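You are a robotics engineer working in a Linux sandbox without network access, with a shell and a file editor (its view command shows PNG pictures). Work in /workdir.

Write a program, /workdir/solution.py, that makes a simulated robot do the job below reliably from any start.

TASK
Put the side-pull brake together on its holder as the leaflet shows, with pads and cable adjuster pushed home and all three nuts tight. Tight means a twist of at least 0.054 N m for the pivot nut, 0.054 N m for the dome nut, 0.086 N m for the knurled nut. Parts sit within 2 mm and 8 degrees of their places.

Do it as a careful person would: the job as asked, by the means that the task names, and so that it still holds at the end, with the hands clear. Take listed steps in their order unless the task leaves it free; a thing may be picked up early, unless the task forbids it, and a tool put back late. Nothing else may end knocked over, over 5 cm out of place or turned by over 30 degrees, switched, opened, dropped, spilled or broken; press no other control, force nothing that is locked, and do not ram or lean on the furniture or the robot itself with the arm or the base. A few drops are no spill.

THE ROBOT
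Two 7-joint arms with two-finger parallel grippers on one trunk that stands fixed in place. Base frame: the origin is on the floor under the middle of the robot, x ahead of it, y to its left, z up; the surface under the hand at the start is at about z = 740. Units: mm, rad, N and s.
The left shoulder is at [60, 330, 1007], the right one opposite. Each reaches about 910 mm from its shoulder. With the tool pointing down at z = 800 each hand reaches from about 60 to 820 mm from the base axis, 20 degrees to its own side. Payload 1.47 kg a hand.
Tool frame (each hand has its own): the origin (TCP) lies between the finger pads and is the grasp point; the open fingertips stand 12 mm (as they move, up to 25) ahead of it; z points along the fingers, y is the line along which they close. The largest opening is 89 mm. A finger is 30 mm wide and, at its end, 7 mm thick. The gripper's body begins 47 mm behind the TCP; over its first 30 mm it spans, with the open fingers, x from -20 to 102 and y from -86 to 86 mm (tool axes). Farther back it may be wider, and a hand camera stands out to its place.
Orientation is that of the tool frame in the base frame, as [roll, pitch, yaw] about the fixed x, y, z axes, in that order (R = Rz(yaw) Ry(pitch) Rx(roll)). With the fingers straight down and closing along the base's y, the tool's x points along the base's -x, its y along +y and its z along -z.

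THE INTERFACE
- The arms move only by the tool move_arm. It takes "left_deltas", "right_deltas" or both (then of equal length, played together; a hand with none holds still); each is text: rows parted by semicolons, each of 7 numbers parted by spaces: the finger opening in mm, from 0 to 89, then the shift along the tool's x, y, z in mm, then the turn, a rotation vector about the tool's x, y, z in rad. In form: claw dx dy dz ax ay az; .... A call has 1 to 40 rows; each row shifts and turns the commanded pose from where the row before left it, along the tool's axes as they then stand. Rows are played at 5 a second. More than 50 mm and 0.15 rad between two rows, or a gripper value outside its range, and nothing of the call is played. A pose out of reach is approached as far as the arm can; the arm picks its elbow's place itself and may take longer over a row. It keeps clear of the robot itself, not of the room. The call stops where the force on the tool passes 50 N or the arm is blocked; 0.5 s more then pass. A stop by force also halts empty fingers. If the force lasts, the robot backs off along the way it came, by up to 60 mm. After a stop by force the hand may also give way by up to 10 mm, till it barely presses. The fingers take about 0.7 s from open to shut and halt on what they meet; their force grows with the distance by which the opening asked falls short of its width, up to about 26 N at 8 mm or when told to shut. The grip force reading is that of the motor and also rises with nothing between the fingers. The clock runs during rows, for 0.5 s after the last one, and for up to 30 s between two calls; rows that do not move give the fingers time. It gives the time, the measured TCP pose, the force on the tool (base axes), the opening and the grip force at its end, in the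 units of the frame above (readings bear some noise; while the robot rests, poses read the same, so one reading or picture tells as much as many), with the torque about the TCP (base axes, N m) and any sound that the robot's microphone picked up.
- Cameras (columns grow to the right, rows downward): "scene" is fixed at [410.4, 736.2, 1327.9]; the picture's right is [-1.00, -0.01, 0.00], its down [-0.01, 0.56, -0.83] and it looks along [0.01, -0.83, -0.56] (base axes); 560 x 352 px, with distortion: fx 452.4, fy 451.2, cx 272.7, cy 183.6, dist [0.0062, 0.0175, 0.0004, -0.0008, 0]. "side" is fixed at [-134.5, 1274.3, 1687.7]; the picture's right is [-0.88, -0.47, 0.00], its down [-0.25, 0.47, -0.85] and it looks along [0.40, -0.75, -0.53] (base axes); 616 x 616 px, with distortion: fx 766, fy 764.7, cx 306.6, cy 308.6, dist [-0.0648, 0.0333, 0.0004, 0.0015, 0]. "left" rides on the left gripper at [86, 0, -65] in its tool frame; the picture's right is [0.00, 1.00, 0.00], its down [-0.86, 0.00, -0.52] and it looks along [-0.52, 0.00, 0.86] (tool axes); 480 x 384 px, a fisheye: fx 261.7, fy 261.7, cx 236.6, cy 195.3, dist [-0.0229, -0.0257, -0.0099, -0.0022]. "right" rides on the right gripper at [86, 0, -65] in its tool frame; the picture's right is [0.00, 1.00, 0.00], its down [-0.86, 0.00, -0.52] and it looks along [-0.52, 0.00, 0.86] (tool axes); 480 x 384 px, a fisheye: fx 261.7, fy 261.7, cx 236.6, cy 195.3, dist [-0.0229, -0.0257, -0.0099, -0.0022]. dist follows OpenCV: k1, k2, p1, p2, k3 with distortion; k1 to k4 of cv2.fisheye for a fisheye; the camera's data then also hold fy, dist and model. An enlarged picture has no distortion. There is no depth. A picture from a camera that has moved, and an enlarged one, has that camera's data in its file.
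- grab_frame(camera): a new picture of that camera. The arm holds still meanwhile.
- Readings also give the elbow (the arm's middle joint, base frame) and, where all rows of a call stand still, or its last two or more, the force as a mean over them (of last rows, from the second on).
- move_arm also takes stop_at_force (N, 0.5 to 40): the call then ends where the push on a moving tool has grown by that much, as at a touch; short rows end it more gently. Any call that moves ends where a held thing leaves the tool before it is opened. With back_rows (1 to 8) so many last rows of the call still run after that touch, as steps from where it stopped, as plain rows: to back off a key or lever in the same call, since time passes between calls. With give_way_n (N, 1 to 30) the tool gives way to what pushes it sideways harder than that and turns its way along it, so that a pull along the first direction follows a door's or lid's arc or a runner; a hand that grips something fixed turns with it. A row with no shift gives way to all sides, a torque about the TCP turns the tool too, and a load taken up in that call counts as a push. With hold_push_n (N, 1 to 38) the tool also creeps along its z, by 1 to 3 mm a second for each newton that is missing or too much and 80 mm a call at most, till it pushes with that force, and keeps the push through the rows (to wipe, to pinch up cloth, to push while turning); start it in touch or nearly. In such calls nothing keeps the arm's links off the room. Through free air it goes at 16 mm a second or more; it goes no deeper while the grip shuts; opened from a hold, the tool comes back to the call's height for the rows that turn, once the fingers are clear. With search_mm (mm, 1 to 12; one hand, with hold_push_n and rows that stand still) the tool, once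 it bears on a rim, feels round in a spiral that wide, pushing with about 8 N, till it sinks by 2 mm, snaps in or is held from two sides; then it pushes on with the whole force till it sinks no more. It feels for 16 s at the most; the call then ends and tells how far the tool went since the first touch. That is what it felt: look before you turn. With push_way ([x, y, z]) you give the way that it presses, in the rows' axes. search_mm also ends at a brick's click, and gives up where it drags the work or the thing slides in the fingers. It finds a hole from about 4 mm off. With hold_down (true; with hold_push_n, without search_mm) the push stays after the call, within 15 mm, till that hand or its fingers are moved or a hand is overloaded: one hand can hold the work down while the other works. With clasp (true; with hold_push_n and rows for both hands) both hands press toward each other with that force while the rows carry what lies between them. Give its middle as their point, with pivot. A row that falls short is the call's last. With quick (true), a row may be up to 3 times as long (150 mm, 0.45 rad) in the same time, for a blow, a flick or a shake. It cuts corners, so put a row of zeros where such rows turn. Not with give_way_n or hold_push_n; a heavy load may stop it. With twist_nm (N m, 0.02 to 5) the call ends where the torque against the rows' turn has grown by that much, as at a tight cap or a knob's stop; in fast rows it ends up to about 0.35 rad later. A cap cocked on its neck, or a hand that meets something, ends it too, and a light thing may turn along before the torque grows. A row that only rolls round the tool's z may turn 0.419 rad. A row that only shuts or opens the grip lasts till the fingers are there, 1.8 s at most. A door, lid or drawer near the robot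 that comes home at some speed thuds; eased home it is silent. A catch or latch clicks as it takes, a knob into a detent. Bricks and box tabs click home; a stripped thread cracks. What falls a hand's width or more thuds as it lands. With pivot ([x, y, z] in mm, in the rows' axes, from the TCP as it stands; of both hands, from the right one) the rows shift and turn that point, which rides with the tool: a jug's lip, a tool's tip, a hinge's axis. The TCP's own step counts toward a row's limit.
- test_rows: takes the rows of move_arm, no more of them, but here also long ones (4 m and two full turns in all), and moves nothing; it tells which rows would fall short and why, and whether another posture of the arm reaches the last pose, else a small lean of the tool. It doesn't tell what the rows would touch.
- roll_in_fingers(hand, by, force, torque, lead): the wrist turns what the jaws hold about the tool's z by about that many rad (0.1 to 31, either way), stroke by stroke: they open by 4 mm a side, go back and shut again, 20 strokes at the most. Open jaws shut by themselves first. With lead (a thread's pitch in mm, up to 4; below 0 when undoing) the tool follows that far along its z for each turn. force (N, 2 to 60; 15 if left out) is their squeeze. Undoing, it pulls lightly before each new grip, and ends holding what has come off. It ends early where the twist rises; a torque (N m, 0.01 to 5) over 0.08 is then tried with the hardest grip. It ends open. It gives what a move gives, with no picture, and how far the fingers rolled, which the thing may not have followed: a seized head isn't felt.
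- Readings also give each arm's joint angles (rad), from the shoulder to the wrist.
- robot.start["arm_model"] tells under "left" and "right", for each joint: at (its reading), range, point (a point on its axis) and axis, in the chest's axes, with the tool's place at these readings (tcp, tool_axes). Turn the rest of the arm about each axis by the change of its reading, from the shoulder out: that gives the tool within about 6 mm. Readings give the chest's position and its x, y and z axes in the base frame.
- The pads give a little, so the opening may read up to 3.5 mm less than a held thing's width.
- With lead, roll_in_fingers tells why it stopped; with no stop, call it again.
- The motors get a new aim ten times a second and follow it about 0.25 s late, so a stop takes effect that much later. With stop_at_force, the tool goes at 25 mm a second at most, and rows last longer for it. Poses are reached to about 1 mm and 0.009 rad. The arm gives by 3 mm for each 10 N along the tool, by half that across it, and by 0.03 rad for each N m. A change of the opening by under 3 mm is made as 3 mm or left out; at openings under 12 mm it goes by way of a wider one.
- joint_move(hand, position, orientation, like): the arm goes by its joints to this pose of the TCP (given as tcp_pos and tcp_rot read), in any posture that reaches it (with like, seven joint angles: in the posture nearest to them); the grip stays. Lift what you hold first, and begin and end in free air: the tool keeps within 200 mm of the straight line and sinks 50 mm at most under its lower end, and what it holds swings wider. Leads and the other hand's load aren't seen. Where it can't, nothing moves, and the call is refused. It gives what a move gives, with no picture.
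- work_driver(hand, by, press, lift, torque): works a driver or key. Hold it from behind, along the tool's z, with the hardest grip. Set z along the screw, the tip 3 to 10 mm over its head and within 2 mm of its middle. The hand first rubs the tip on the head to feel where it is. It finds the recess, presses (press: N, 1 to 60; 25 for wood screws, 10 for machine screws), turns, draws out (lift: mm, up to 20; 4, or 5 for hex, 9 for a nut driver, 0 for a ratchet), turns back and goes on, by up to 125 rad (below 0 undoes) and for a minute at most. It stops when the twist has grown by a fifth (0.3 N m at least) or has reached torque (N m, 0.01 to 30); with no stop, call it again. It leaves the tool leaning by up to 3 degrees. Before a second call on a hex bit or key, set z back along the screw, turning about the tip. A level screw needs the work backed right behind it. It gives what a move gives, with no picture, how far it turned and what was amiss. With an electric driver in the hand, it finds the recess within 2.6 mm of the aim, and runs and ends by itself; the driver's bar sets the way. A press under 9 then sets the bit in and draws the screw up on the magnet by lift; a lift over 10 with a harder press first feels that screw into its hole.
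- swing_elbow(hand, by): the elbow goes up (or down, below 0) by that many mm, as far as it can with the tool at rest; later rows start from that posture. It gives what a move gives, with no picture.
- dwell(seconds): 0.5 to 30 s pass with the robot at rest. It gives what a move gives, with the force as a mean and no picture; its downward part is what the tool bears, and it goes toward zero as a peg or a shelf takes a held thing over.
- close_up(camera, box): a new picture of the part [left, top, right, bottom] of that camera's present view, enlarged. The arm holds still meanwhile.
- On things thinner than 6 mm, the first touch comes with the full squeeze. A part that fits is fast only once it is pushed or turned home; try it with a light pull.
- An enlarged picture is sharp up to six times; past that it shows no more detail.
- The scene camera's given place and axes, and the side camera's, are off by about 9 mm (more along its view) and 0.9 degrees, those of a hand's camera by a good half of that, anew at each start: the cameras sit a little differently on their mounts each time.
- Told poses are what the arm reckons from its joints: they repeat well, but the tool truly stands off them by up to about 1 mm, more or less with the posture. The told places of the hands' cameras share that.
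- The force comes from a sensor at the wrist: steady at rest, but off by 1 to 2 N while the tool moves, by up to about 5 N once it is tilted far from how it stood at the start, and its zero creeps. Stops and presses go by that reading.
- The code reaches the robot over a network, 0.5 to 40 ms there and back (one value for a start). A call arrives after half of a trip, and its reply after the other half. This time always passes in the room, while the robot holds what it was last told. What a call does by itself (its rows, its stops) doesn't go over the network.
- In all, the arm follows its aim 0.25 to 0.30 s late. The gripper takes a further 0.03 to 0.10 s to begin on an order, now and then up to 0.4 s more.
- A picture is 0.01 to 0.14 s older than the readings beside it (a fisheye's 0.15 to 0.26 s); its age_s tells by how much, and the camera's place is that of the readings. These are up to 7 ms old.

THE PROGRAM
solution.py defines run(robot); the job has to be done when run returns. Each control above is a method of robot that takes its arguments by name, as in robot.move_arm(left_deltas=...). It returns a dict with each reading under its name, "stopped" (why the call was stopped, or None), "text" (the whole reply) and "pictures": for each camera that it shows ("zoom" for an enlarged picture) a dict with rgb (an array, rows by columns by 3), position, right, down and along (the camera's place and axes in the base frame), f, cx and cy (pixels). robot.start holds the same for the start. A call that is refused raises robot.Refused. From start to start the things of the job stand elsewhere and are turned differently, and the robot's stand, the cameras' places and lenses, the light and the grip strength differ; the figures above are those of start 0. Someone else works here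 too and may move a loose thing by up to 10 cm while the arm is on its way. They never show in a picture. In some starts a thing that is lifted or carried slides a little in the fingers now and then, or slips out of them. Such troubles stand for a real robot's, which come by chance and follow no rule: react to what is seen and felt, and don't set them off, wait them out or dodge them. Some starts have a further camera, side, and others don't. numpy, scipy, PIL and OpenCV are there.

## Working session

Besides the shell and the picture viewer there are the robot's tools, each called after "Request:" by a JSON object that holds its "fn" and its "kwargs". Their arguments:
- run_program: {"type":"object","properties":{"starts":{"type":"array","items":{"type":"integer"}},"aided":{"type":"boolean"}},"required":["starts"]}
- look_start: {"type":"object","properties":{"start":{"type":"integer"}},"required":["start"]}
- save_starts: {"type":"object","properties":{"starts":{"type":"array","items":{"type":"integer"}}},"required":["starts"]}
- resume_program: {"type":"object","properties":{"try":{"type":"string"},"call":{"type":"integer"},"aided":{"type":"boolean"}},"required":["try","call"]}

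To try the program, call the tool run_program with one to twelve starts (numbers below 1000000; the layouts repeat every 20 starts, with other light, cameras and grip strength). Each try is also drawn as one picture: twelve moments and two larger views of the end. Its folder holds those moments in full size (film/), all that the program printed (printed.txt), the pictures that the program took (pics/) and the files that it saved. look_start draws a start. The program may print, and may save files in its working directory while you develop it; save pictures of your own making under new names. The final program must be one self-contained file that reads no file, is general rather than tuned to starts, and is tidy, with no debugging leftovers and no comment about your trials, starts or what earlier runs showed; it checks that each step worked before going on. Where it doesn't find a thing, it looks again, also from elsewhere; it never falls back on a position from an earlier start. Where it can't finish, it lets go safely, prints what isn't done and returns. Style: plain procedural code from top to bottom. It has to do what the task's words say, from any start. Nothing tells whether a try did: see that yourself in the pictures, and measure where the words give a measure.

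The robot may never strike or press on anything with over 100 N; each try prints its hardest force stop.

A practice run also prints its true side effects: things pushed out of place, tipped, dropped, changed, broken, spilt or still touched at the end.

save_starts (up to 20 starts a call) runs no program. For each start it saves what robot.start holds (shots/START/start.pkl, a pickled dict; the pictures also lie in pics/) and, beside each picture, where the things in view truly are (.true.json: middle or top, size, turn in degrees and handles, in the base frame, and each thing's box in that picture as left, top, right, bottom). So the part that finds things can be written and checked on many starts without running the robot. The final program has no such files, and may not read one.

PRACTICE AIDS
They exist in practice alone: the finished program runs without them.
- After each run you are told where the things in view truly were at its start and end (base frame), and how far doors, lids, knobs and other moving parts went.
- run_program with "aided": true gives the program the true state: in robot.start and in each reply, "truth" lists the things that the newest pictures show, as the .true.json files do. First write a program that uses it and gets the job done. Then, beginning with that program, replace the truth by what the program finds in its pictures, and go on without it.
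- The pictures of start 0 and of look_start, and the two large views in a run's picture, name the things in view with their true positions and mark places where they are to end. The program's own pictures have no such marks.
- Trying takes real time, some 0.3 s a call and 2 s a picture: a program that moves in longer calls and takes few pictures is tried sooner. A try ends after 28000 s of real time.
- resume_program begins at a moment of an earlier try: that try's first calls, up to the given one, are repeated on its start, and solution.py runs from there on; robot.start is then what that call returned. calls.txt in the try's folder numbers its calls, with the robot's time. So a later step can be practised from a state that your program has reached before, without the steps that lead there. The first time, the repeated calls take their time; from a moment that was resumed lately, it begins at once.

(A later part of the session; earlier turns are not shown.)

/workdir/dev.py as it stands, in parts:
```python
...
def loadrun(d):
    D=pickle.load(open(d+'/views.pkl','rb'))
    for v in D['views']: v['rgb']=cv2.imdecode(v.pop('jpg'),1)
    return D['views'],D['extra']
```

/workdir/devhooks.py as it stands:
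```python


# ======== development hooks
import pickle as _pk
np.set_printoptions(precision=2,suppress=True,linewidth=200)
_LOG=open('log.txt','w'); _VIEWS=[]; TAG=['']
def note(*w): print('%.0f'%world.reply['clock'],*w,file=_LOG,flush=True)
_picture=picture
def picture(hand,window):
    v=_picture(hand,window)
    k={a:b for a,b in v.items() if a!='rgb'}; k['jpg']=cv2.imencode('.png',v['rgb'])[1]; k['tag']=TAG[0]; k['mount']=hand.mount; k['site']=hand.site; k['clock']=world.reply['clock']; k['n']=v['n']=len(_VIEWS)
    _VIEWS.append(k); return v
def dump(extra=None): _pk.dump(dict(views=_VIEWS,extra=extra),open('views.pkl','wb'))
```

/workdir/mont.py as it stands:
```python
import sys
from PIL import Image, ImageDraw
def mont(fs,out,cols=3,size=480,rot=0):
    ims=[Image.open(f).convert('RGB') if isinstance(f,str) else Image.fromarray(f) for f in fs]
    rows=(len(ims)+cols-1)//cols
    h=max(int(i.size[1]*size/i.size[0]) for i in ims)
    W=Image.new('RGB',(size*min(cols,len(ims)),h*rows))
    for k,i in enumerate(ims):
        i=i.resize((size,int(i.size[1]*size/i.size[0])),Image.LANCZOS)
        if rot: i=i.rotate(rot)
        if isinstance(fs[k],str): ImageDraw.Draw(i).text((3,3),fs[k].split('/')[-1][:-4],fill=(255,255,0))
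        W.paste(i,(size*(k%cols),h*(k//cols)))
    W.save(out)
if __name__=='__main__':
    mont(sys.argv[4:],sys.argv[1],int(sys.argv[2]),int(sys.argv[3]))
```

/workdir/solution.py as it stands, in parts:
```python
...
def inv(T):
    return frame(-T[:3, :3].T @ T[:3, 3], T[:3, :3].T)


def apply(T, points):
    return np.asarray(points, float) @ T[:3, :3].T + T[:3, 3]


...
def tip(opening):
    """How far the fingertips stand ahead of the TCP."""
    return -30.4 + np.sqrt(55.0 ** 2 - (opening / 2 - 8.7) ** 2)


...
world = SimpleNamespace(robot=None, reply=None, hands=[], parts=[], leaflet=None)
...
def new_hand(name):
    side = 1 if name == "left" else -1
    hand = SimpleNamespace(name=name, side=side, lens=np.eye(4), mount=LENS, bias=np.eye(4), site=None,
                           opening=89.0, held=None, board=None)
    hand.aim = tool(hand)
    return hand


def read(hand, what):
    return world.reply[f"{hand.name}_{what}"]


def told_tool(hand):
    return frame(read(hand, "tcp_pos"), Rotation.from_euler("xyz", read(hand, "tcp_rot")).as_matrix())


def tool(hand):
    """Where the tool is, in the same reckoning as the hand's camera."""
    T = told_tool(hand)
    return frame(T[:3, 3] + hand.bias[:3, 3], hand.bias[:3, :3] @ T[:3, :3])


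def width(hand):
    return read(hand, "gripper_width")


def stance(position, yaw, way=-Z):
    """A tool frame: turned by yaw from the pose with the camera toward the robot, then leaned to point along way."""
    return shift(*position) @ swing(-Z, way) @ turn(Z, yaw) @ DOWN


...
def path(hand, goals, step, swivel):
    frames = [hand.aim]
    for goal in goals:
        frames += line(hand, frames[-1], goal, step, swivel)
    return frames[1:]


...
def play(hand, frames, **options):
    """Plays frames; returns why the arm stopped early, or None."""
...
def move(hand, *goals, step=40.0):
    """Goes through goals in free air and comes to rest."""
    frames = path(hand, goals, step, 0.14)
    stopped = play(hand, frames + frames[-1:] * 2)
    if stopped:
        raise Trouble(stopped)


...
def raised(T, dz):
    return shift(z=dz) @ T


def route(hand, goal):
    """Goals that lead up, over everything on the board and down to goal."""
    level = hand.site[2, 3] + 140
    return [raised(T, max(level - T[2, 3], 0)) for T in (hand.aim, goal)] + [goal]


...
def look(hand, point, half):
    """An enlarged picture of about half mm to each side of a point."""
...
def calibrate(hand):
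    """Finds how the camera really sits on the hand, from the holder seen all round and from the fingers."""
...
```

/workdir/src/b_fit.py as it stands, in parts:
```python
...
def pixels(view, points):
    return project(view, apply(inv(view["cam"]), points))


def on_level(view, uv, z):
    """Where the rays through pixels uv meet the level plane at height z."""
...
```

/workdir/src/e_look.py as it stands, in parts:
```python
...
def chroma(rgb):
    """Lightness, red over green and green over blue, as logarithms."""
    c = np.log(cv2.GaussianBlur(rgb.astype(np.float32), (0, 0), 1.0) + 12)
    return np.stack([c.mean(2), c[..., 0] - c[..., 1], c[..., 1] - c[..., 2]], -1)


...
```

Request:
{"fn": "run_program", "kwargs": {"starts": [0,3,11], "aided": true}}

```text
start 0: the program ran to its end; ended at 145 s after 129 calls; force stops 0; side effects: none; picture: runs/010_start0/film.png
truly, at the start (base frame, mm): pivot spacer middle [577.0, 272.0, 753.0], turned 47.0 degrees; return spring middle [585.0, 170.0, 760.0], turned -90.0 degrees; brass washer middle [520.0, 245.0, 758.0], turned -90.0 degrees; red brake arm middle [573.0, -228.0, 752.0], turned 42.0 degrees; nylon washer middle [520.0, 200.0, 758.0], turned -90.0 degrees; silver brake arm middle [426.0, -145.0, 765.0], turned -99.0 degrees; brass washer middle [520.0, 155.0, 758.0], turned -90.0 degrees; brake pad middle [332.0, -48.0, 761.0], turned 128.0 degrees; brake pad middle [437.0, 95.0, 770.0], turned 28.0 degrees; cable adjuster middle [392.0, 245.0, 755.0], turned -90.0 degrees; cable washer middle [460.0, 155.0, 758.0], turned -90.0 degrees; pivot nut middle [460.0, 245.0, 759.0], turned -90.0 degrees; dome nut middle [460.0, 200.0, 762.0], turned -90.0 degrees; knurled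 nut middle [398.0, 82.0, 753.0], turned -174.0 degrees; brake holder middle [521.0, 36.0, 779.0], turned -90.0 degrees; brake board middle [495.0, 30.0, 758.0], turned -90.0 degrees
truly, at the end (base frame, mm): pivot spacer middle [577.0, 272.0, 753.0], turned 47.0 degrees; return spring middle [585.0, 170.0, 760.0], turned -90.0 degrees; brass washer middle [520.0, 245.0, 758.0], turned -90.0 degrees; red brake arm middle [573.0, -228.0, 753.0], turned 42.0 degrees; nylon washer middle [520.0, 200.0, 758.0], turned -90.0 degrees; silver brake arm middle [425.0, -145.0, 765.0], turned -99.0 degrees; brass washer middle [520.0, 155.0, 758.0], turned -90.0 degrees; brake pad middle [332.0, -48.0, 761.0], turned 128.0 degrees; brake pad middle [437.0, 95.0, 770.0], turned 28.0 degrees; cable adjuster middle [393.0, 245.0, 755.0], turned -90.0 degrees; cable washer middle [460.0, 155.0, 758.0], turned -90.0 degrees; pivot nut middle [460.0, 245.0, 759.0], turned -90.0 degrees; dome nut middle [460.0, 200.0, 762.0], turned -90.0 degrees; knurled nut middle [398.0, 82.0, 753.0], turned -174.0 degrees

start 3: the program ran to its end; ended at 144 s after 129 calls; force stops 0; side effects: none; picture: runs/010_start3/film.png
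truly, at the start (base frame, mm): pivot spacer middle [702.0, 51.0, 744.0], turned -110.0 degrees; return spring middle [635.0, 70.0, 760.0], turned -90.0 degrees; brass washer middle [570.0, 145.0, 758.0], turned -90.0 degrees; red brake arm middle [624.0, -242.0, 766.0], turned -90.0 degrees; nylon washer middle [570.0, 100.0, 758.0], turned -90.0 degrees; silver brake arm middle [447.0, -214.0, 756.0], turned -101.0 degrees; brass washer middle [570.0, 55.0, 758.0], turned -90.0 degrees; brake pad middle [382.0, 125.0, 761.0], turned -168.0 degrees; brake pad middle [473.0, -12.0, 770.0], turned -47.0 degrees; cable adjuster middle [442.0, 145.0, 755.0], turned -90.0 degrees; cable washer middle [510.0, 55.0, 758.0], turned -90.0 degrees; pivot nut middle [510.0, 145.0, 759.0], turned -90.0 degrees; dome nut middle [510.0, 100.0, 762.0], turned -90.0 degrees; knurled nut middle [451.0, -96.0, 753.0], turned -141.0 degrees; brake board middle [545.0, -70.0, 758.0], turned -90.0 degrees; brake holder middle [571.0, -64.0, 779.0], turned -90.0 degrees
truly, at the end (base frame, mm): pivot spacer middle [702.0, 51.0, 744.0], turned -110.0 degrees; return spring middle [635.0, 70.0, 760.0], turned -90.0 degrees; brass washer middle [570.0, 145.0, 758.0], turned -90.0 degrees; red brake arm middle [624.0, -242.0, 766.0], turned -90.0 degrees; nylon washer middle [570.0, 100.0, 758.0], turned -90.0 degrees; silver brake arm middle [447.0, -214.0, 756.0], turned -101.0 degrees; brass washer middle [570.0, 55.0, 758.0], turned -90.0 degrees; brake pad middle [382.0, 125.0, 761.0], turned -168.0 degrees; brake pad middle [473.0, -12.0, 770.0], turned -47.0 degrees; cable adjuster middle [442.0, 145.0, 755.0], turned -90.0 degrees; cable washer middle [510.0, 55.0, 758.0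], turned -90.0 degrees; pivot nut middle [510.0, 145.0, 759.0], turned -90.0 degrees; dome nut middle [510.0, 100.0, 762.0], turned -90.0 degrees; knurled nut middle [451.0, -96.0, 753.0], turned -141.0 degrees

start 11: the program ran to its end; ended at 129 s after 116 calls; force stops 0; side effects: none; picture: runs/010_start11/film.png
truly, at the start (base frame, mm): pivot spacer middle [518.0, 236.0, 749.0], turned 2.0 degrees; return spring middle [535.0, 120.0, 760.0], turned -90.0 degrees; brass washer middle [470.0, 195.0, 758.0], turned -90.0 degrees; red brake arm middle [542.0, -170.0, 760.0], turned -58.0 degrees; nylon washer middle [470.0, 150.0, 758.0], turned -90.0 degrees; silver brake arm middle [366.0, -259.0, 751.0], turned -7.0 degrees; brass washer middle [470.0, 105.0, 758.0], turned -90.0 degrees; brake pad middle [283.0, 160.0, 745.0], turned -73.0 degrees; brake pad middle [361.0, 117.0, 770.0], turned 68.0 degrees; cable adjuster middle [342.0, 195.0, 755.0], turned -90.0 degrees; cable washer middle [410.0, 105.0, 758.0], turned -90.0 degrees; pivot nut middle [410.0, 195.0, 759.0], turned -90.0 degrees; dome nut middle [410.0, 150.0, 762.0], turned -90.0 degrees; knurled nut middle [369.0, -35.0, 753.0], turned 162.0 degrees; brake holder middle [471.0, -14.0, 779.0], turned -90.0 degrees; brake board middle [445.0, -20.0, 758.0], turned -90.0 degrees
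truly, at the end (base frame, mm): pivot spacer middle [518.0, 236.0, 749.0], turned 2.0 degrees; return spring middle [535.0, 120.0, 760.0], turned -90.0 degrees; brass washer middle [470.0, 195.0, 758.0], turned -90.0 degrees; red brake arm middle [542.0, -170.0, 760.0], turned -58.0 degrees; nylon washer middle [470.0, 150.0, 758.0], turned -90.0 degrees; silver brake arm middle [366.0, -259.0, 751.0], turned -7.0 degrees; brass washer middle [470.0, 105.0, 758.0], turned -90.0 degrees; brake pad middle [283.0, 160.0, 745.0], turned -73.0 degrees; brake pad middle [361.0, 117.0, 770.0], turned 68.0 degrees; cable adjuster middle [343.0, 195.0, 755.0], turned -90.0 degrees; cable washer middle [410.0, 105.0, 758.0], turned -90.0 degrees; pivot nut middle [410.0, 195.0, 759.0], turned -90.0 degrees; dome nut middle [410.0, 150.0, 762.0], turned -90.0 degrees; knurled nut middle [369.0, -35.0, 753.0], turned 162.0 degrees
```

```bash
cd /workdir; tail -n 20 runs/010_start*/log.txt
```

```text
==> runs/010_start0/log.txt <==
18 calibrated right 4 [-4.45  3.83  0.23 -1.96 -2.14 -2.72  2.87 -6.03  3.53  2.49 -0.38 -0.05 -0.25] 0.77 [534.12  30.08 750.44]
70 touch stopped in row 10 (right hand): the force on the tool changed by as much as was asked; the commanded pose now lies on the row's line, as far along as the tool got [-0.2 -0.3  0.7] tip z 1.3 site refit [-0.31 -0.09  0.04] [ 0.07 -0.12 -0.17] 0.83
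87 calibrated left 4 [ 2.85  4.88 -0.3   2.93 -3.81 -1.7   2.29  1.25  2.88 -1.8   0.55 -0.19 -0.29] 0.78 [535.04  29.94 749.64]
139 touch stopped in row 8 (left hand): the force on the tool changed by as much as was asked; the commanded pose now lies on the row's line, as far along as the tool got [0.1 0.1 0.1] tip z 3.33 site refit [-0.44  0.47  1.24] [ 0.16  0.45 -0.25] 0.75

==> runs/010_start11/log.txt <==
18 calibrated right 4 [-3.55  1.34 -9.34 -3.29 -5.49  2.88 -2.51 -5.67  9.5  -4.57 -0.62  0.02 -0.88] 0.78 [485.27 -19.34 749.61]
62 touch stopped in row 10 (right hand): the force on the tool changed by as much as was asked; the commanded pose now lies on the row's line, as far along as the tool got [0.  0.2 0.2] tip z 1.38 site refit [-0.61  0.01 -0.14] [-0.12 -0.25 -0.16] 0.84
80 calibrated left 4 [ -1.17  -4.25  -3.73  13.22  -5.14   4.84 -10.85  -3.01  -1.08  -7.22  -0.19  -0.1    0.  ] 0.77 [486.07 -20.32 749.99]
124 touch stopped in row 9 (left hand): the force on the tool changed by as much as was asked; the commanded pose now lies on the row's line, as far along as the tool got [-0.5  0.2  0.5] tip z 1.96 site refit [-0.22  0.68  0.56] [ 0.15  0.14 -0.25] 0.77

==> runs/010_start3/log.txt <==
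18 calibrated right 4 [-0.97  2.3   6.06 -0.62  4.82  4.97  4.65  0.64 -3.17 -2.65 -0.49 -0.1   0.36] 0.77 [584.59 -69.9  751.17]
78 touch stopped in row 9 (right hand): the force on the tool changed by as much as was asked; the commanded pose now lies on the row's line, as far along as the tool got [0.  0.  0.3] tip z 1.49 site refit [-0.21  0.36  0.15] [-0.23 -0.13 -0.28] 0.81
96 calibrated left 4 [ 1.12  7.   -4.01 -2.63  3.26 -4.85  4.24  3.51  9.57  5.53  1.47 -0.14 -0.83] 0.76 [584.43 -69.35 747.84]
138 touch stopped in row 12 (left hand): the force on the tool changed by as much as was asked; the commanded pose now lies on the row's line, as far along as the tool got [-0.1  0.3  0.6] tip z 1.68 site refit [-0.17  0.49  0.65] [ 0.09  0.34 -0.36] 0.8
```

```bash
cd /workdir; cat > exp.py <<'EOF'
def run(robot):
    world.robot=robot; world.reply=robot.start
    world.hands=L,R=[new_hand('left'),new_hand('right')]
    park=lambda h: move(h,stance((330,h.side*470,1000),h.side*1.0))
    park(R); h=L
    try:
        calibrate(h)
        for (x,y,z) in ((22,-35,16),(-110,-60,0)):
            T=stance(apply(h.site,(x,y,z+tip(17)+4)),h.side*1.57); h.opening=17
            move(h,*route(h,T)); v=look(h,apply(h.site,(0,0,25)),80); f0=np.array(read(h,'ft_force'))
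            for k in range(8):
                play(h,[raised(h.aim,-1)]*3)
                note(k,'aim',(apply(inv(h.site)@h.aim,(0,0,tip(17)))[2]-z).round(2),'tip',(apply(inv(h.site)@tool(h),(0,0,tip(17)))[2]-z).round(2),'raw',(apply(told_tool(h),(0,0,tip(17)))[2]-749-z).round(2),np.array(read(h,'ft_force'))-f0,width(h))
            move(h,raised(h.aim,8))
            st=play(h,path(h,[raised(h.aim,-10)],1,.1),stop_at_force=5)
            note(world.reply['text'])
            for k in range(2):
                note('aim',(apply(inv(h.site)@h.aim,(0,0,tip(17)))[2]-z).round(2),'tip',(apply(inv(h.site)@tool(h),(0,0,tip(17)))[2]-z).round(2),np.array(read(h,'ft_force'))-f0); play(h,[h.aim]*3)
            move(h,raised(h.aim,20))
    finally: dump()
EOF
cat src/[a-y]_*.py devhooks.py exp.py > solution.py
```

```text
(no output)
```

Request:
{"fn": "run_program", "kwargs": {"starts": [0]}}

```text
start 0: the program ran to its end; ended at 54 s after 47 calls; force stops 0; side effects: none; picture: runs/011_start0/film.png
truly, at the start (base frame, mm): pivot spacer middle [577.0, 272.0, 753.0], turned 47.0 degrees; return spring middle [585.0, 170.0, 760.0], turned -90.0 degrees; brass washer middle [520.0, 245.0, 758.0], turned -90.0 degrees; red brake arm middle [573.0, -228.0, 752.0], turned 42.0 degrees; nylon washer middle [520.0, 200.0, 758.0], turned -90.0 degrees; silver brake arm middle [426.0, -145.0, 765.0], turned -99.0 degrees; brass washer middle [520.0, 155.0, 758.0], turned -90.0 degrees; brake pad middle [332.0, -48.0, 761.0], turned 128.0 degrees; brake pad middle [437.0, 95.0, 770.0], turned 28.0 degrees; cable adjuster middle [392.0, 245.0, 755.0], turned -90.0 degrees; cable washer middle [460.0, 155.0, 758.0], turned -90.0 degrees; pivot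 nut middle [460.0, 245.0, 759.0], turned -90.0 degrees; dome nut middle [460.0, 200.0, 762.0], turned -90.0 degrees; knurled nut middle [398.0, 82.0, 753.0], turned -174.0 degrees; brake holder middle [521.0, 36.0, 779.0], turned -90.0 degrees; brake board middle [495.0, 30.0, 758.0], turned -90.0 degrees
truly, at the end (base frame, mm): pivot spacer middle [577.0, 272.0, 753.0], turned 47.0 degrees; return spring middle [585.0, 170.0, 760.0], turned -90.0 degrees; brass washer middle [520.0, 245.0, 758.0], turned -90.0 degrees; red brake arm middle [573.0, -228.0, 753.0], turned 42.0 degrees; nylon washer middle [520.0, 200.0, 758.0], turned -90.0 degrees; silver brake arm middle [426.0, -145.0, 765.0], turned -99.0 degrees; brass washer middle [520.0, 155.0, 758.0], turned -90.0 degrees; brake pad middle [332.0, -48.0, 761.0], turned 128.0 degrees; brake pad middle [437.0, 95.0, 770.0], turned 28.0 degrees; cable adjuster middle [393.0, 245.0, 756.0], turned -90.0 degrees; cable washer middle [460.0, 155.0, 758.0], turned -90.0 degrees; pivot nut middle [460.0, 245.0, 759.0], turned -90.0 degrees; dome nut middle [460.0, 200.0, 762.0], turned -90.0 degrees; knurled nut middle [398.0, 82.0, 753.0], turned -174.0 degrees; brake board middle [495.0, 30.0, 758.0], turned -90.0 degrees; brake holder middle [521.0, 36.0, 779.0], turned -90.0 degrees
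```

```bash
cd /workdir; cut -c1-300 runs/011_start0/log.txt | grep -v -e joint -e elbow -e ^right -e chest
```

```text
14 calibrated left 4 [ 2.9   4.63 -0.44  1.96 -3.75 -1.35  2.45  1.37  2.84 -1.71  0.32 -0.22 -0.26] 0.78 [535.    30.03 749.67]
20 0 aim 2.85 tip 2.93 raw 3.6 [-0.1  0.2  0.2] 16.8
21 1 aim 1.85 tip 1.83 raw 2.5 [0.1 0.  0.2] 16.8
22 2 aim 0.93 tip 1.13 raw 1.8 [ 0.2 -0.2  0.6] 16.8
24 3 aim 0.29 tip 1.13 raw 1.8 [-0.4  0.3  2.4] 16.8
25 4 aim -0.71 tip 1.03 raw 1.7 [-1.2  0.8  4.3] 16.8
26 5 aim -1.71 tip 1.03 raw 1.7 [-1.8  1.1  6.1] 17.2
27 6 aim -2.71 tip 1.03 raw 1.7 [-2.8  1.5  7.8] 17.2
28 7 aim -3.71 tip 1.03 raw 1.7 [-4.   2.3  9.6] 17.7
32 clock: 31.5
left_tcp_pos: [557.9, -6.0, 791.5]
left_tcp_rot: [3.138, 0.003, -1.573]
left_ft_force: [-0.4, 0.4, 0.9]
left_moment: [-0.05, 0.06, 0.01]
left_gripper_width: 16.8
left_grasp_force: 0.1
stopped in row 7 (left hand): the force on the tool changed by as much as was asked; the commanded pose now lies on the row's line, as far along as the tool got
32 aim 1.23 tip 1.23 [-0.4  0.1  1. ]
33 aim 1.23 tip 1.23 [-0.1 -0.2  0.2]
39 0 aim 3.2 tip 3.19 raw 3.5 [0.2 0.2 0.1] 16.8
40 1 aim 2.17 tip 2.09 raw 2.4 [0.4 0.  0.2] 16.8
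41 2 aim 1.14 tip 1.09 raw 1.4 [0.3 0.2 0. ] 16.8
43 3 aim 0.07 tip -0.11 raw 0.2 [0.  0.  0.4] 16.8
44 4 aim -0.81 tip -0.51 raw -0.2 [ 0.3 -0.3  1.5] 16.8
45 5 aim -1.81 tip -0.51 raw -0.2 [0.  0.1 2.9] 16.8
46 6 aim -2.81 tip -0.51 raw -0.2 [-1.   0.9  5.1] 16.8
47 7 aim -3.81 tip -0.51 raw -0.2 [-1.9  1.4  7.1] 16.8
51 clock: 50.8
left_tcp_pos: [425.7, -31.2, 773.6]
left_tcp_rot: [-3.141, 0.0, -1.573]
left_ft_force: [-0.1, 0.1, 0.5]
left_moment: [-0.01, 0.01, 0.02]
left_gripper_width: 16.8
left_grasp_force: 0.1
stopped in row 9 (left hand): the force on the tool changed by as much as was asked; the commanded pose now lies on the row's line, as far along as the tool got
51 aim -0.31 tip -0.31 [0.1 0.  0.5]
52 aim -0.31 tip -0.31 [ 0.  -0.1  0.5]
```

```bash
cd /workdir; python3 - <<'EOF'
import json
d=json.load(open('shots/0/pics/000_side.true.json'))
print(d.keys())
for t in d['things']:
    if t['name'] in('brake holder','pivot spacer','brake board','red brake arm'): print(t)
print({k:v for k,v in d.items() if k!='things'})
EOF
cat m_holder2.py | head -40; ls runs/011_start0 runs/011_start0/film
```

```text
dict_keys(['time_s', 'things'])
{'name': 'pivot spacer', 'centre': [577.0, 272.0, 753.0], 'size': [18.0, 18.0, 8.0], 'yaw': 47.0, 'tilt': 0, 'foot_top_z': [749.0, 757.0], 'box': [218, 366, 227, 375]}
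{'name': 'red brake arm', 'centre': [573.0, -228.0, 752.0], 'size': [102.0, 69.0, 34.0], 'yaw': 42.0, 'tilt': 8, 'foot_top_z': [728.0, 776.0], 'box': [312, 251, 355, 271]}
{'name': 'brake holder', 'centre': [521.0, 36.0, 779.0], 'size': [136.0, 122.0, 60.0], 'yaw': -90.0, 'tilt': 0, 'foot_top_z': [749.0, 809.0], 'box': [263, 295, 341, 344]}
{'name': 'brake board', 'centre': [495.0, 30.0, 758.0], 'size': [490.0, 280.0, 37.0], 'yaw': -90.0, 'tilt': 0, 'foot_top_z': [740.0, 777.0], 'box': [198, 262, 413, 409]}
{'time_s': 0.0}
from dev import *
import m_holder
A=loadp('runs/006_start3/pics.pkl'); B=loadp('runs/007_start3/pics.pkl')
HV=[z for z in A if z['tag']=='holder'][:7]+[z for z in B if z['tag']=='holder']
FV=[z for z in A if z['tag']=='finger'][2:]+[z for z in B if z['tag']=='finger']
p0=dict(plate=[-75.,47,-62,74,16],bolt=[3.,60,2.0,1.0],post1=[-0.8,42.2,3.5,33],post2=[27.5,34.2,3.5,41],stop=[-52.6,30,2.3,24,1.6,.8],sp=[-26.5,16.6,1.9,30,1.4,.8],block=[-60.2,-44.5,9,42],foot=[-60.5,-44.5,17,18],
 fin=[15,2,7,24.8,2.0,40],pad=[14,0,1.0,2.0,37],arc=[55,8.5])
ps={'*':1.5,'plate':[.05,.05,.05,.05,1],'bolt':[.2,.1,.5,.5],'fin':[.5,.5,.5,1,.7,1e-9],'pad':[.7,.3,.7,.7,1e-9],'arc':[3,3]}
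def rr(a,z0,z1,r):
    c=np.array([0,.5,1])*np.pi/2
    e=[(a-r+r*np.cos(t),z1-r+r*np.sin(t)) for t in c]
    return [(a,z0)]+e+[(-x,z) for x,z in e[::-1]]+[(-a,z0)]
XZ=frame(R=np.c_[X,Z,-Y])
def fingers(p,w):
    f=p['fin'];d=p['pad'];L,c=p['arc']; tip=f[3]-L+np.sqrt(L*L-(w/2-c)**2); sh=[]
    for s in(-1,1):
        sh.append(prism(rr(f[0],tip-f[5],tip,f[4]),s*(w/2+f[1]),s*(w/2+f[2]),XZ))
        sh.append(prism(rr(d[0],tip-d[4],tip-d[2],d[3]),s*(w/2+d[1]),s*(w/2+f[1]),XZ))
    return sh
def cover(w,tip):
    sh=[]
    for s in(-1,1):
        sh.append(box(-13,13,*sorted([s*(w/2+7),s*(w/2+30)]),-40,tip-11)); sh.append(box(-17,17,*sorted([s*(w/2-1),s*(w/2+30)]),-60,tip-28))
    return mesh(sh)
def build(p):
    M=m_holder.build(p)
    for i,v in enumerate(FV): M[i]=mesh(fingers(p,v['w']))
    return M
CV=[cover(v['w'],24.8-55+np.sqrt(55**2-(v['w']/2-8.5)**2)) for v in FV]
def sights(q):
    D={'left':nudge(q[:6]),'right':nudge(q[6:12])}; H={'left':shift(*q[12:15])@turn(Z,q[15]),'right':shift(*q[16:19])@turn(Z,q[19])}
    o=[(v,'h',inv(v['told']@D[v['hand']]@shift(*q[20+3*i:23+3*i]))@H[v['hand']],()) for i,v in enumerate(HV)]
    for i,v in enumerate(FV):
        T=inv(MOUNT@D[v['hand']]); o.append((v,i,T,[(CV[i],T)]))
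    return o
Ms=[inv(frame(*v['tcp']))@v['told'] for v in HV+FV]
MOUNT=frame(np.mean([m[:3,3] for m in Ms],0),Rotation.from_matrix([m[:3,:3] for m in Ms]).mean().as_matrix())
if __name__=='__main__':
    print(MOUNT.round(4).tolist(),np.std([m[:3,3] for m in Ms],0))
    M=build(p0)
runs/011_start0:
calls.txt
film
film.png
log.txt
pics
printed.txt
solution.py
views.pkl

runs/011_start0/film:
00_0s.png
01_5s.png
02_11s.png
03_11s.png
04_19s.png
05_25s.png
06_32s.png
07_38s.png
08_44s.png
09_44s.png
10_51s.png
11_54s.png
```

```bash
cd /workdir; python3 - <<'EOF'
exec(open('/workdir/dev.py').read())
ims=[]
for r in ('runs/010_start0','runs/010_start11'):
    V,T=loadrun(r)
    ims+=[v['rgb'] for v in V if v['tag']=='survey']
mont(ims,'pics/a.png',4,420)
EOF
```

```text
(no output)
```

View /workdir/pics/a.png

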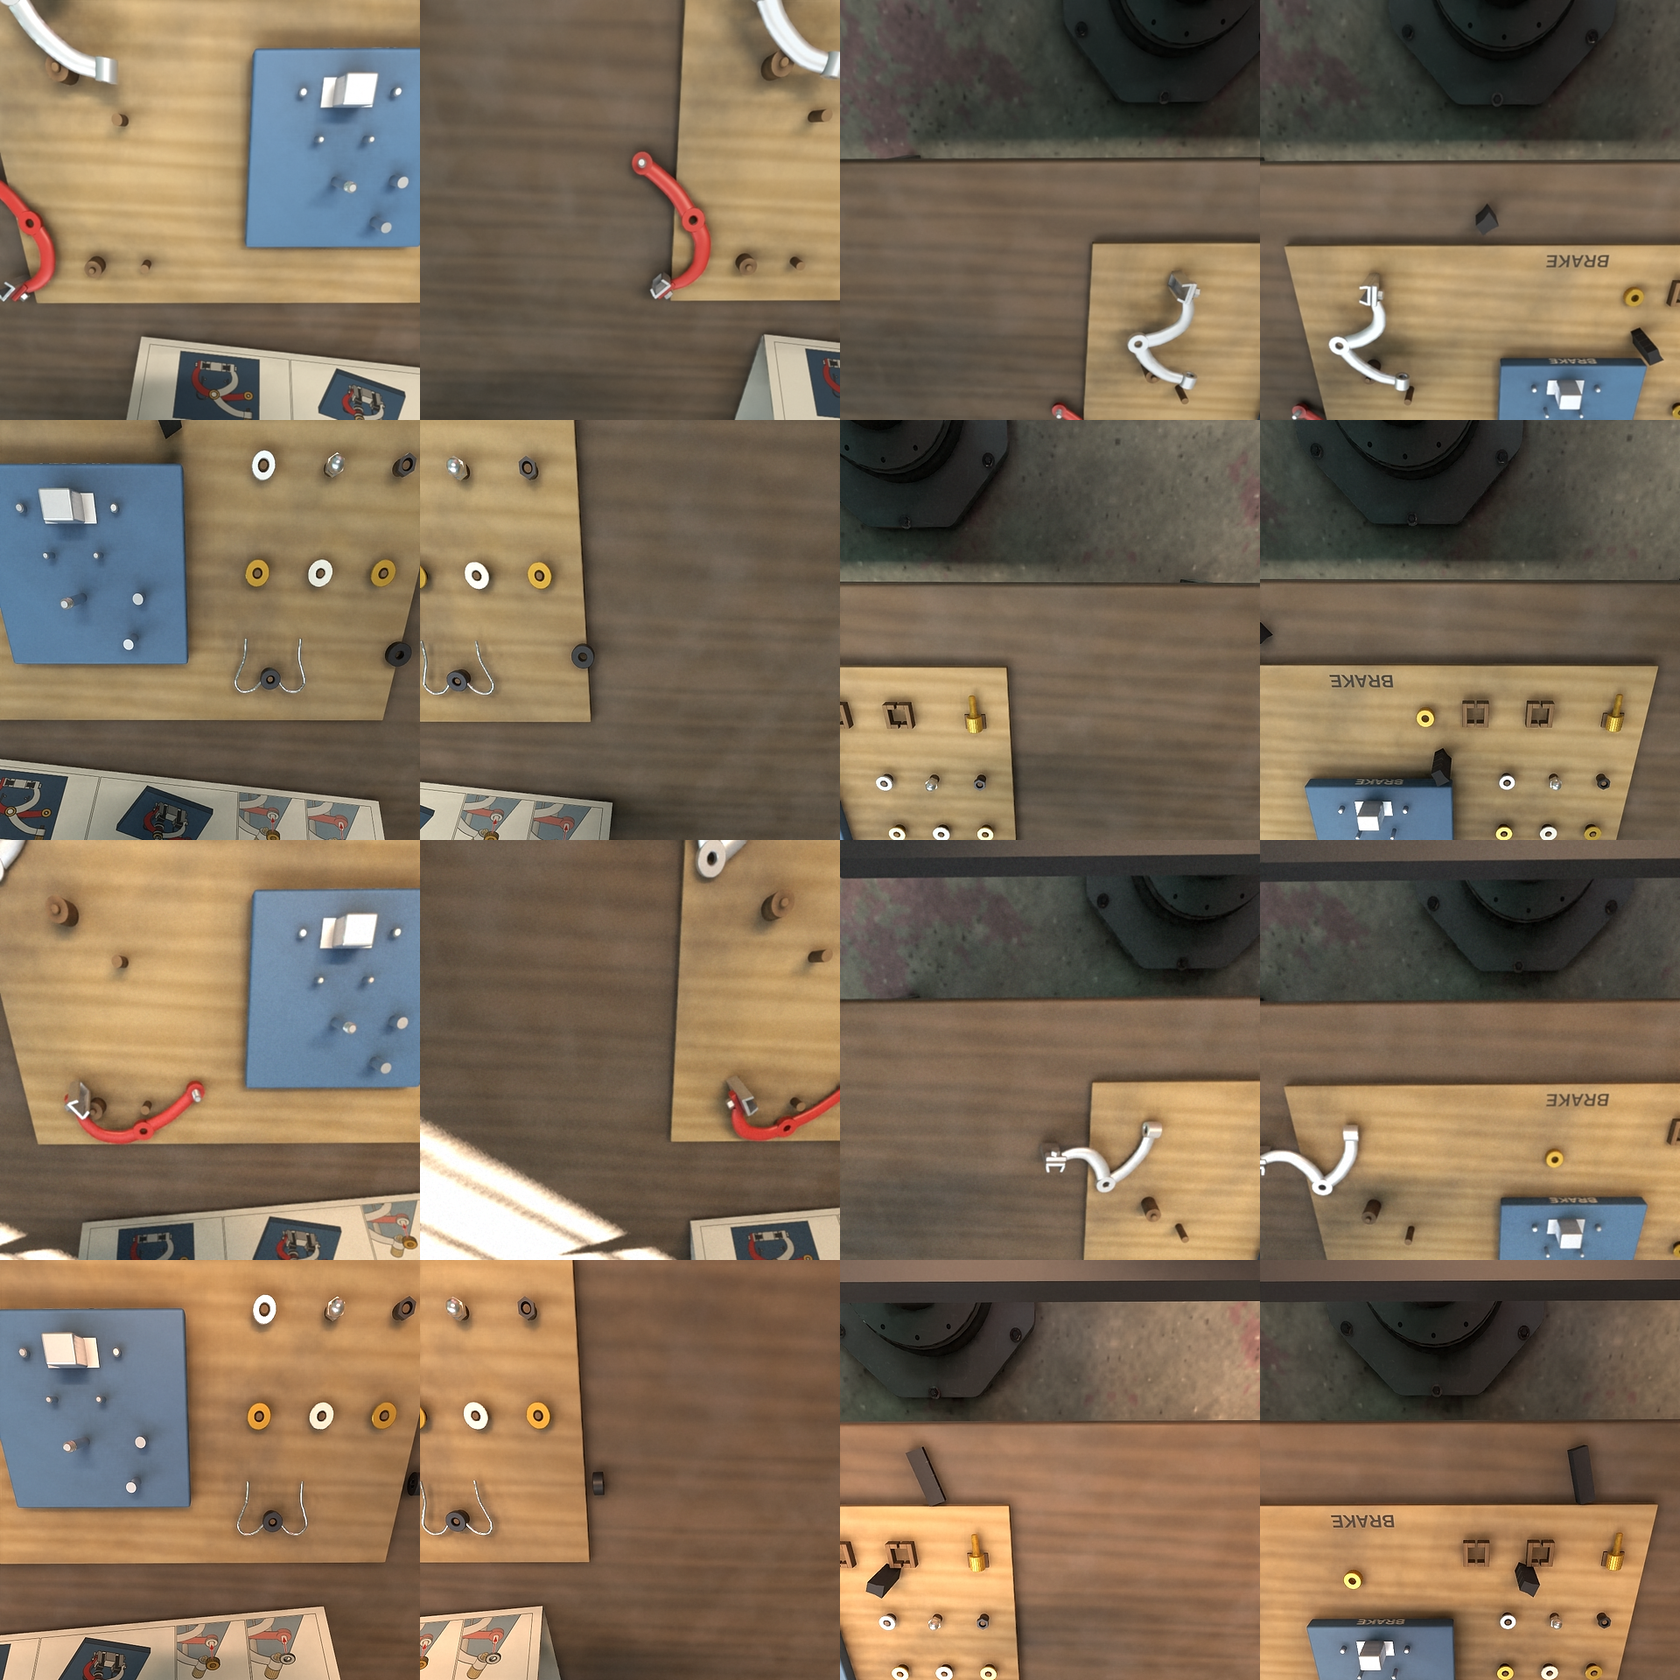

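```bash
cd /workdir; cat > t3.py <<'EOF'
exec(open('/workdir/dev.py').read())
pts={'board':[(-120,-100,0),(-20,-100,0),(20,100,0),(-110,30,0),(60,-90,0),(-45,190,0),(20,200,0),(-150,-30,0)],'table':[(-210,-150,-9),(-210,30,-9),(0,-300,-9),(0,320,-9),(-100,330,-9),(-100,-330,-9),(115,-90,-9),(115,90,-9)],
'plate':[(20,-30,16),(-20,-45,16),(-30,55,16)],'hub':[(65.7,140,14),(54.3,140,14),(60,145.7,14),(60,134.3,14)],'brass':[(-9,125,10),(-21,125,10),(-15,221,10),(-15,209,10)],'nylon':[(-9,170,10),(-21,170,10)],'steel':[(-69.5,125,10),(-80.5,125,10)],'socket':[(-140,86,8),(-140,159,8)],'stand':[(60,-185,16),(-71,-185.5,24)]}
for r in sorted(glob.glob('runs/009*')+glob.glob('runs/010*')):
    V,T=loadrun(r)
    for hand in ('left','right'):
        o={}
        for v in V:
            if v['hand']!=hand or v['site'] is None: continue
            c=chroma(v['rgb'])
            for k,P in pts.items():
                for u in pixels(v,apply(v['site'],P)):
                    if 3<u[0]<476 and 3<u[1]<476: o.setdefault(k,[]).append(c[int(u[1]+.5),int(u[0]+.5)])
        b=np.median(o['board'],0)
        print(r[5:],hand[0],'B',b,' '.join('%s%s'%(k,(np.median(o[k],0)-b).round(2)) for k in pts if k in o and k!='board'))
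EOF
python3 t3.py
```

```text
009_start5 l B [4.75 0.22 0.35] table[-0.33 -0.01 -0.12] plate[-0.01 -0.43 -0.51] hub[-0.45 -0.16 -0.29] brass[ 0.08 -0.04  0.32] nylon[ 0.35 -0.15 -0.23] steel[ 0.45 -0.18 -0.31] socket[-0.24  0.03 -0.04] stand[-0.26  0.08  0.01]
009_start5 r B [5.04 0.23 0.33] table[-0.4  -0.02 -0.14] plate[-0.05 -0.45 -0.51] hub[-0.5  -0.05 -0.15] brass[-0.23  0.05  0.3 ] nylon[ 0.43 -0.18 -0.24] steel[ 0.1  -0.12 -0.23] socket[-0.23  0.04 -0.03] stand[-0.37  0.06 -0.04]
009_start7 l B [4.73 0.2  0.3 ] table[-0.31 -0.02 -0.12] plate[-0.07 -0.42 -0.5 ] hub[-0.5  -0.12 -0.24] brass[ 0.08 -0.01  0.36] nylon[ 0.41 -0.15 -0.22] steel[ 0.37 -0.17 -0.28] socket[-0.35  0.05 -0.02] stand[-0.16  0.05  0.01]
009_start7 r B [4.83 0.23 0.35] table[-0.35 -0.03 -0.15] plate[-0.06 -0.46 -0.53] hub[-0.46 -0.04 -0.16] brass[-0.22  0.05  0.34] nylon[ 0.43 -0.13 -0.21] steel[ 0.08 -0.13 -0.25] socket[-0.26  0.05 -0.03] stand[-0.4   0.05 -0.05]
010_start0 l B [4.9  0.14 0.3 ] table[-0.28 -0.02 -0.13] plate[-0.11 -0.39 -0.5 ] hub[-0.48 -0.12 -0.29] brass[ 0.09 -0.02  0.29] nylon[ 0.6  -0.14 -0.26] steel[ 0.53 -0.15 -0.28] socket[-0.23  0.06 -0.03]
010_start0 r B [4.98 0.16 0.3 ] table[-0.33 -0.02 -0.13] plate[-0.05 -0.41 -0.49] brass[ 0.34 -0.13  0.15] steel[ 0.52 -0.17 -0.3 ] socket[-0.17  0.06 -0.  ] stand[-0.2  -0.1  -0.26]
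010_start11 l B [5.01 0.26 0.36] table[-0.3  -0.03 -0.13] plate[-0.11 -0.39 -0.5 ] hub[-0.74 -0.18 -0.24] brass[-0.09  0.01  0.36] nylon[ 0.49 -0.23 -0.25] steel[ 0.48 -0.21 -0.3 ] socket[-0.26  0.05 -0.04]
010_start11 r B [5.   0.21 0.36] table[-0.36 -0.04 -0.17] plate[-0.06 -0.41 -0.52] brass[0.15 0.04 0.45] steel[ 0.48 -0.14 -0.27] socket[-0.19  0.07 -0.01] stand[-0.39  0.05 -0.08]
010_start3 l B [4.87 0.17 0.29] table[-0.41 -0.01 -0.13] plate[-0.12 -0.4  -0.48] hub[-0.45 -0.14 -0.27] brass[ 0.01 -0.03  0.18] nylon[ 0.42 -0.15 -0.25] steel[ 0.49 -0.14 -0.26] socket[-0.22 -0.04 -0.16]
010_start3 r B [4.98 0.19 0.3 ] table[-0.34 -0.03 -0.14] plate[-0.06 -0.35 -0.46] brass[ 0.36 -0.11  0.2 ] steel[ 0.57 -0.17 -0.3 ] socket[-0.15  0.06 -0.01] stand[-0.33  0.04 -0.13]
```

```bash
cd /workdir; cat > t4.py <<'EOF'
exec(open('/workdir/dev.py').read())
def ramp(v,a,b): return np.clip((v-a)/(b-a),0,1)
def likeness(view,board,colour):
    c=chroma(view['rgb'])-board
    light,red,yellow=c[...,0],c[...,1],c[...,2]; warm=red+yellow
    if colour=='red': return ramp(red-0.5*yellow,0.25,0.5)
    if colour=='brass': return ramp(yellow-0.5*np.abs(red),0.04,0.22)
    grey=ramp(warm,-0.12,-0.3)*ramp(warm,-0.85,-0.68)*ramp(red,0.1,0.0)
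    if colour=='black': return np.minimum(ramp(warm,-0.05,-0.22)*ramp(warm,-0.85,-0.68)*ramp(light,-0.2,-0.4),ramp(-light/0.35-warm/0.2,2.3,3.4))
    return grey*ramp(light,-0.45,-0.1)
def boardref(V,hand):
    o=[]
    for v in V:
        if v['hand']==hand and v['site'] is not None and v['tag']=='cal':
            c=chroma(v['rgb']); g=np.mgrid[0:480:8,0:480:8].reshape(2,-1).T
            p=apply(inv(v['site']),on_level(v,g[:,::-1],v['site'][2,3]))
            m=(np.abs(p[:,0]+40)<130)&(np.abs(p[:,1])<235)&((np.abs(p[:,0]+14)>75)|(np.abs(p[:,1]-6)>80))
            o.append(c[g[m,0],g[m,1]])
    return np.median(np.concatenate(o),0)
if __name__=='__main__':
  ims=[]
  for r in sys.argv[1:]:
    V,T=loadrun(r); B={h:boardref(V,h) for h in('left','right')}; print(B)
    for v in V:
        if v['tag']=='survey':
            b=B[v['hand']]; L={k:likeness(v,b,k)[...,None] for k in('red','brass','black','grey')}
            ims.append(np.clip(L['red']*(255,0,0)+L['brass']*(255,255,0)+L['black']*(0,120,255)+L['grey']*(0,255,0),0,255).astype(np.uint8))
  mont(ims,'pics/a.png',4,420)
EOF
python3 t4.py runs/010_start0 runs/010_start11
```

```text
{'left': array([4.94, 0.14, 0.3 ], dtype=float32), 'right': array([4.94, 0.15, 0.3 ], dtype=float32)}
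{'left': array([4.98, 0.27, 0.36], dtype=float32), 'right': array([4.97, 0.2 , 0.35], dtype=float32)}
```

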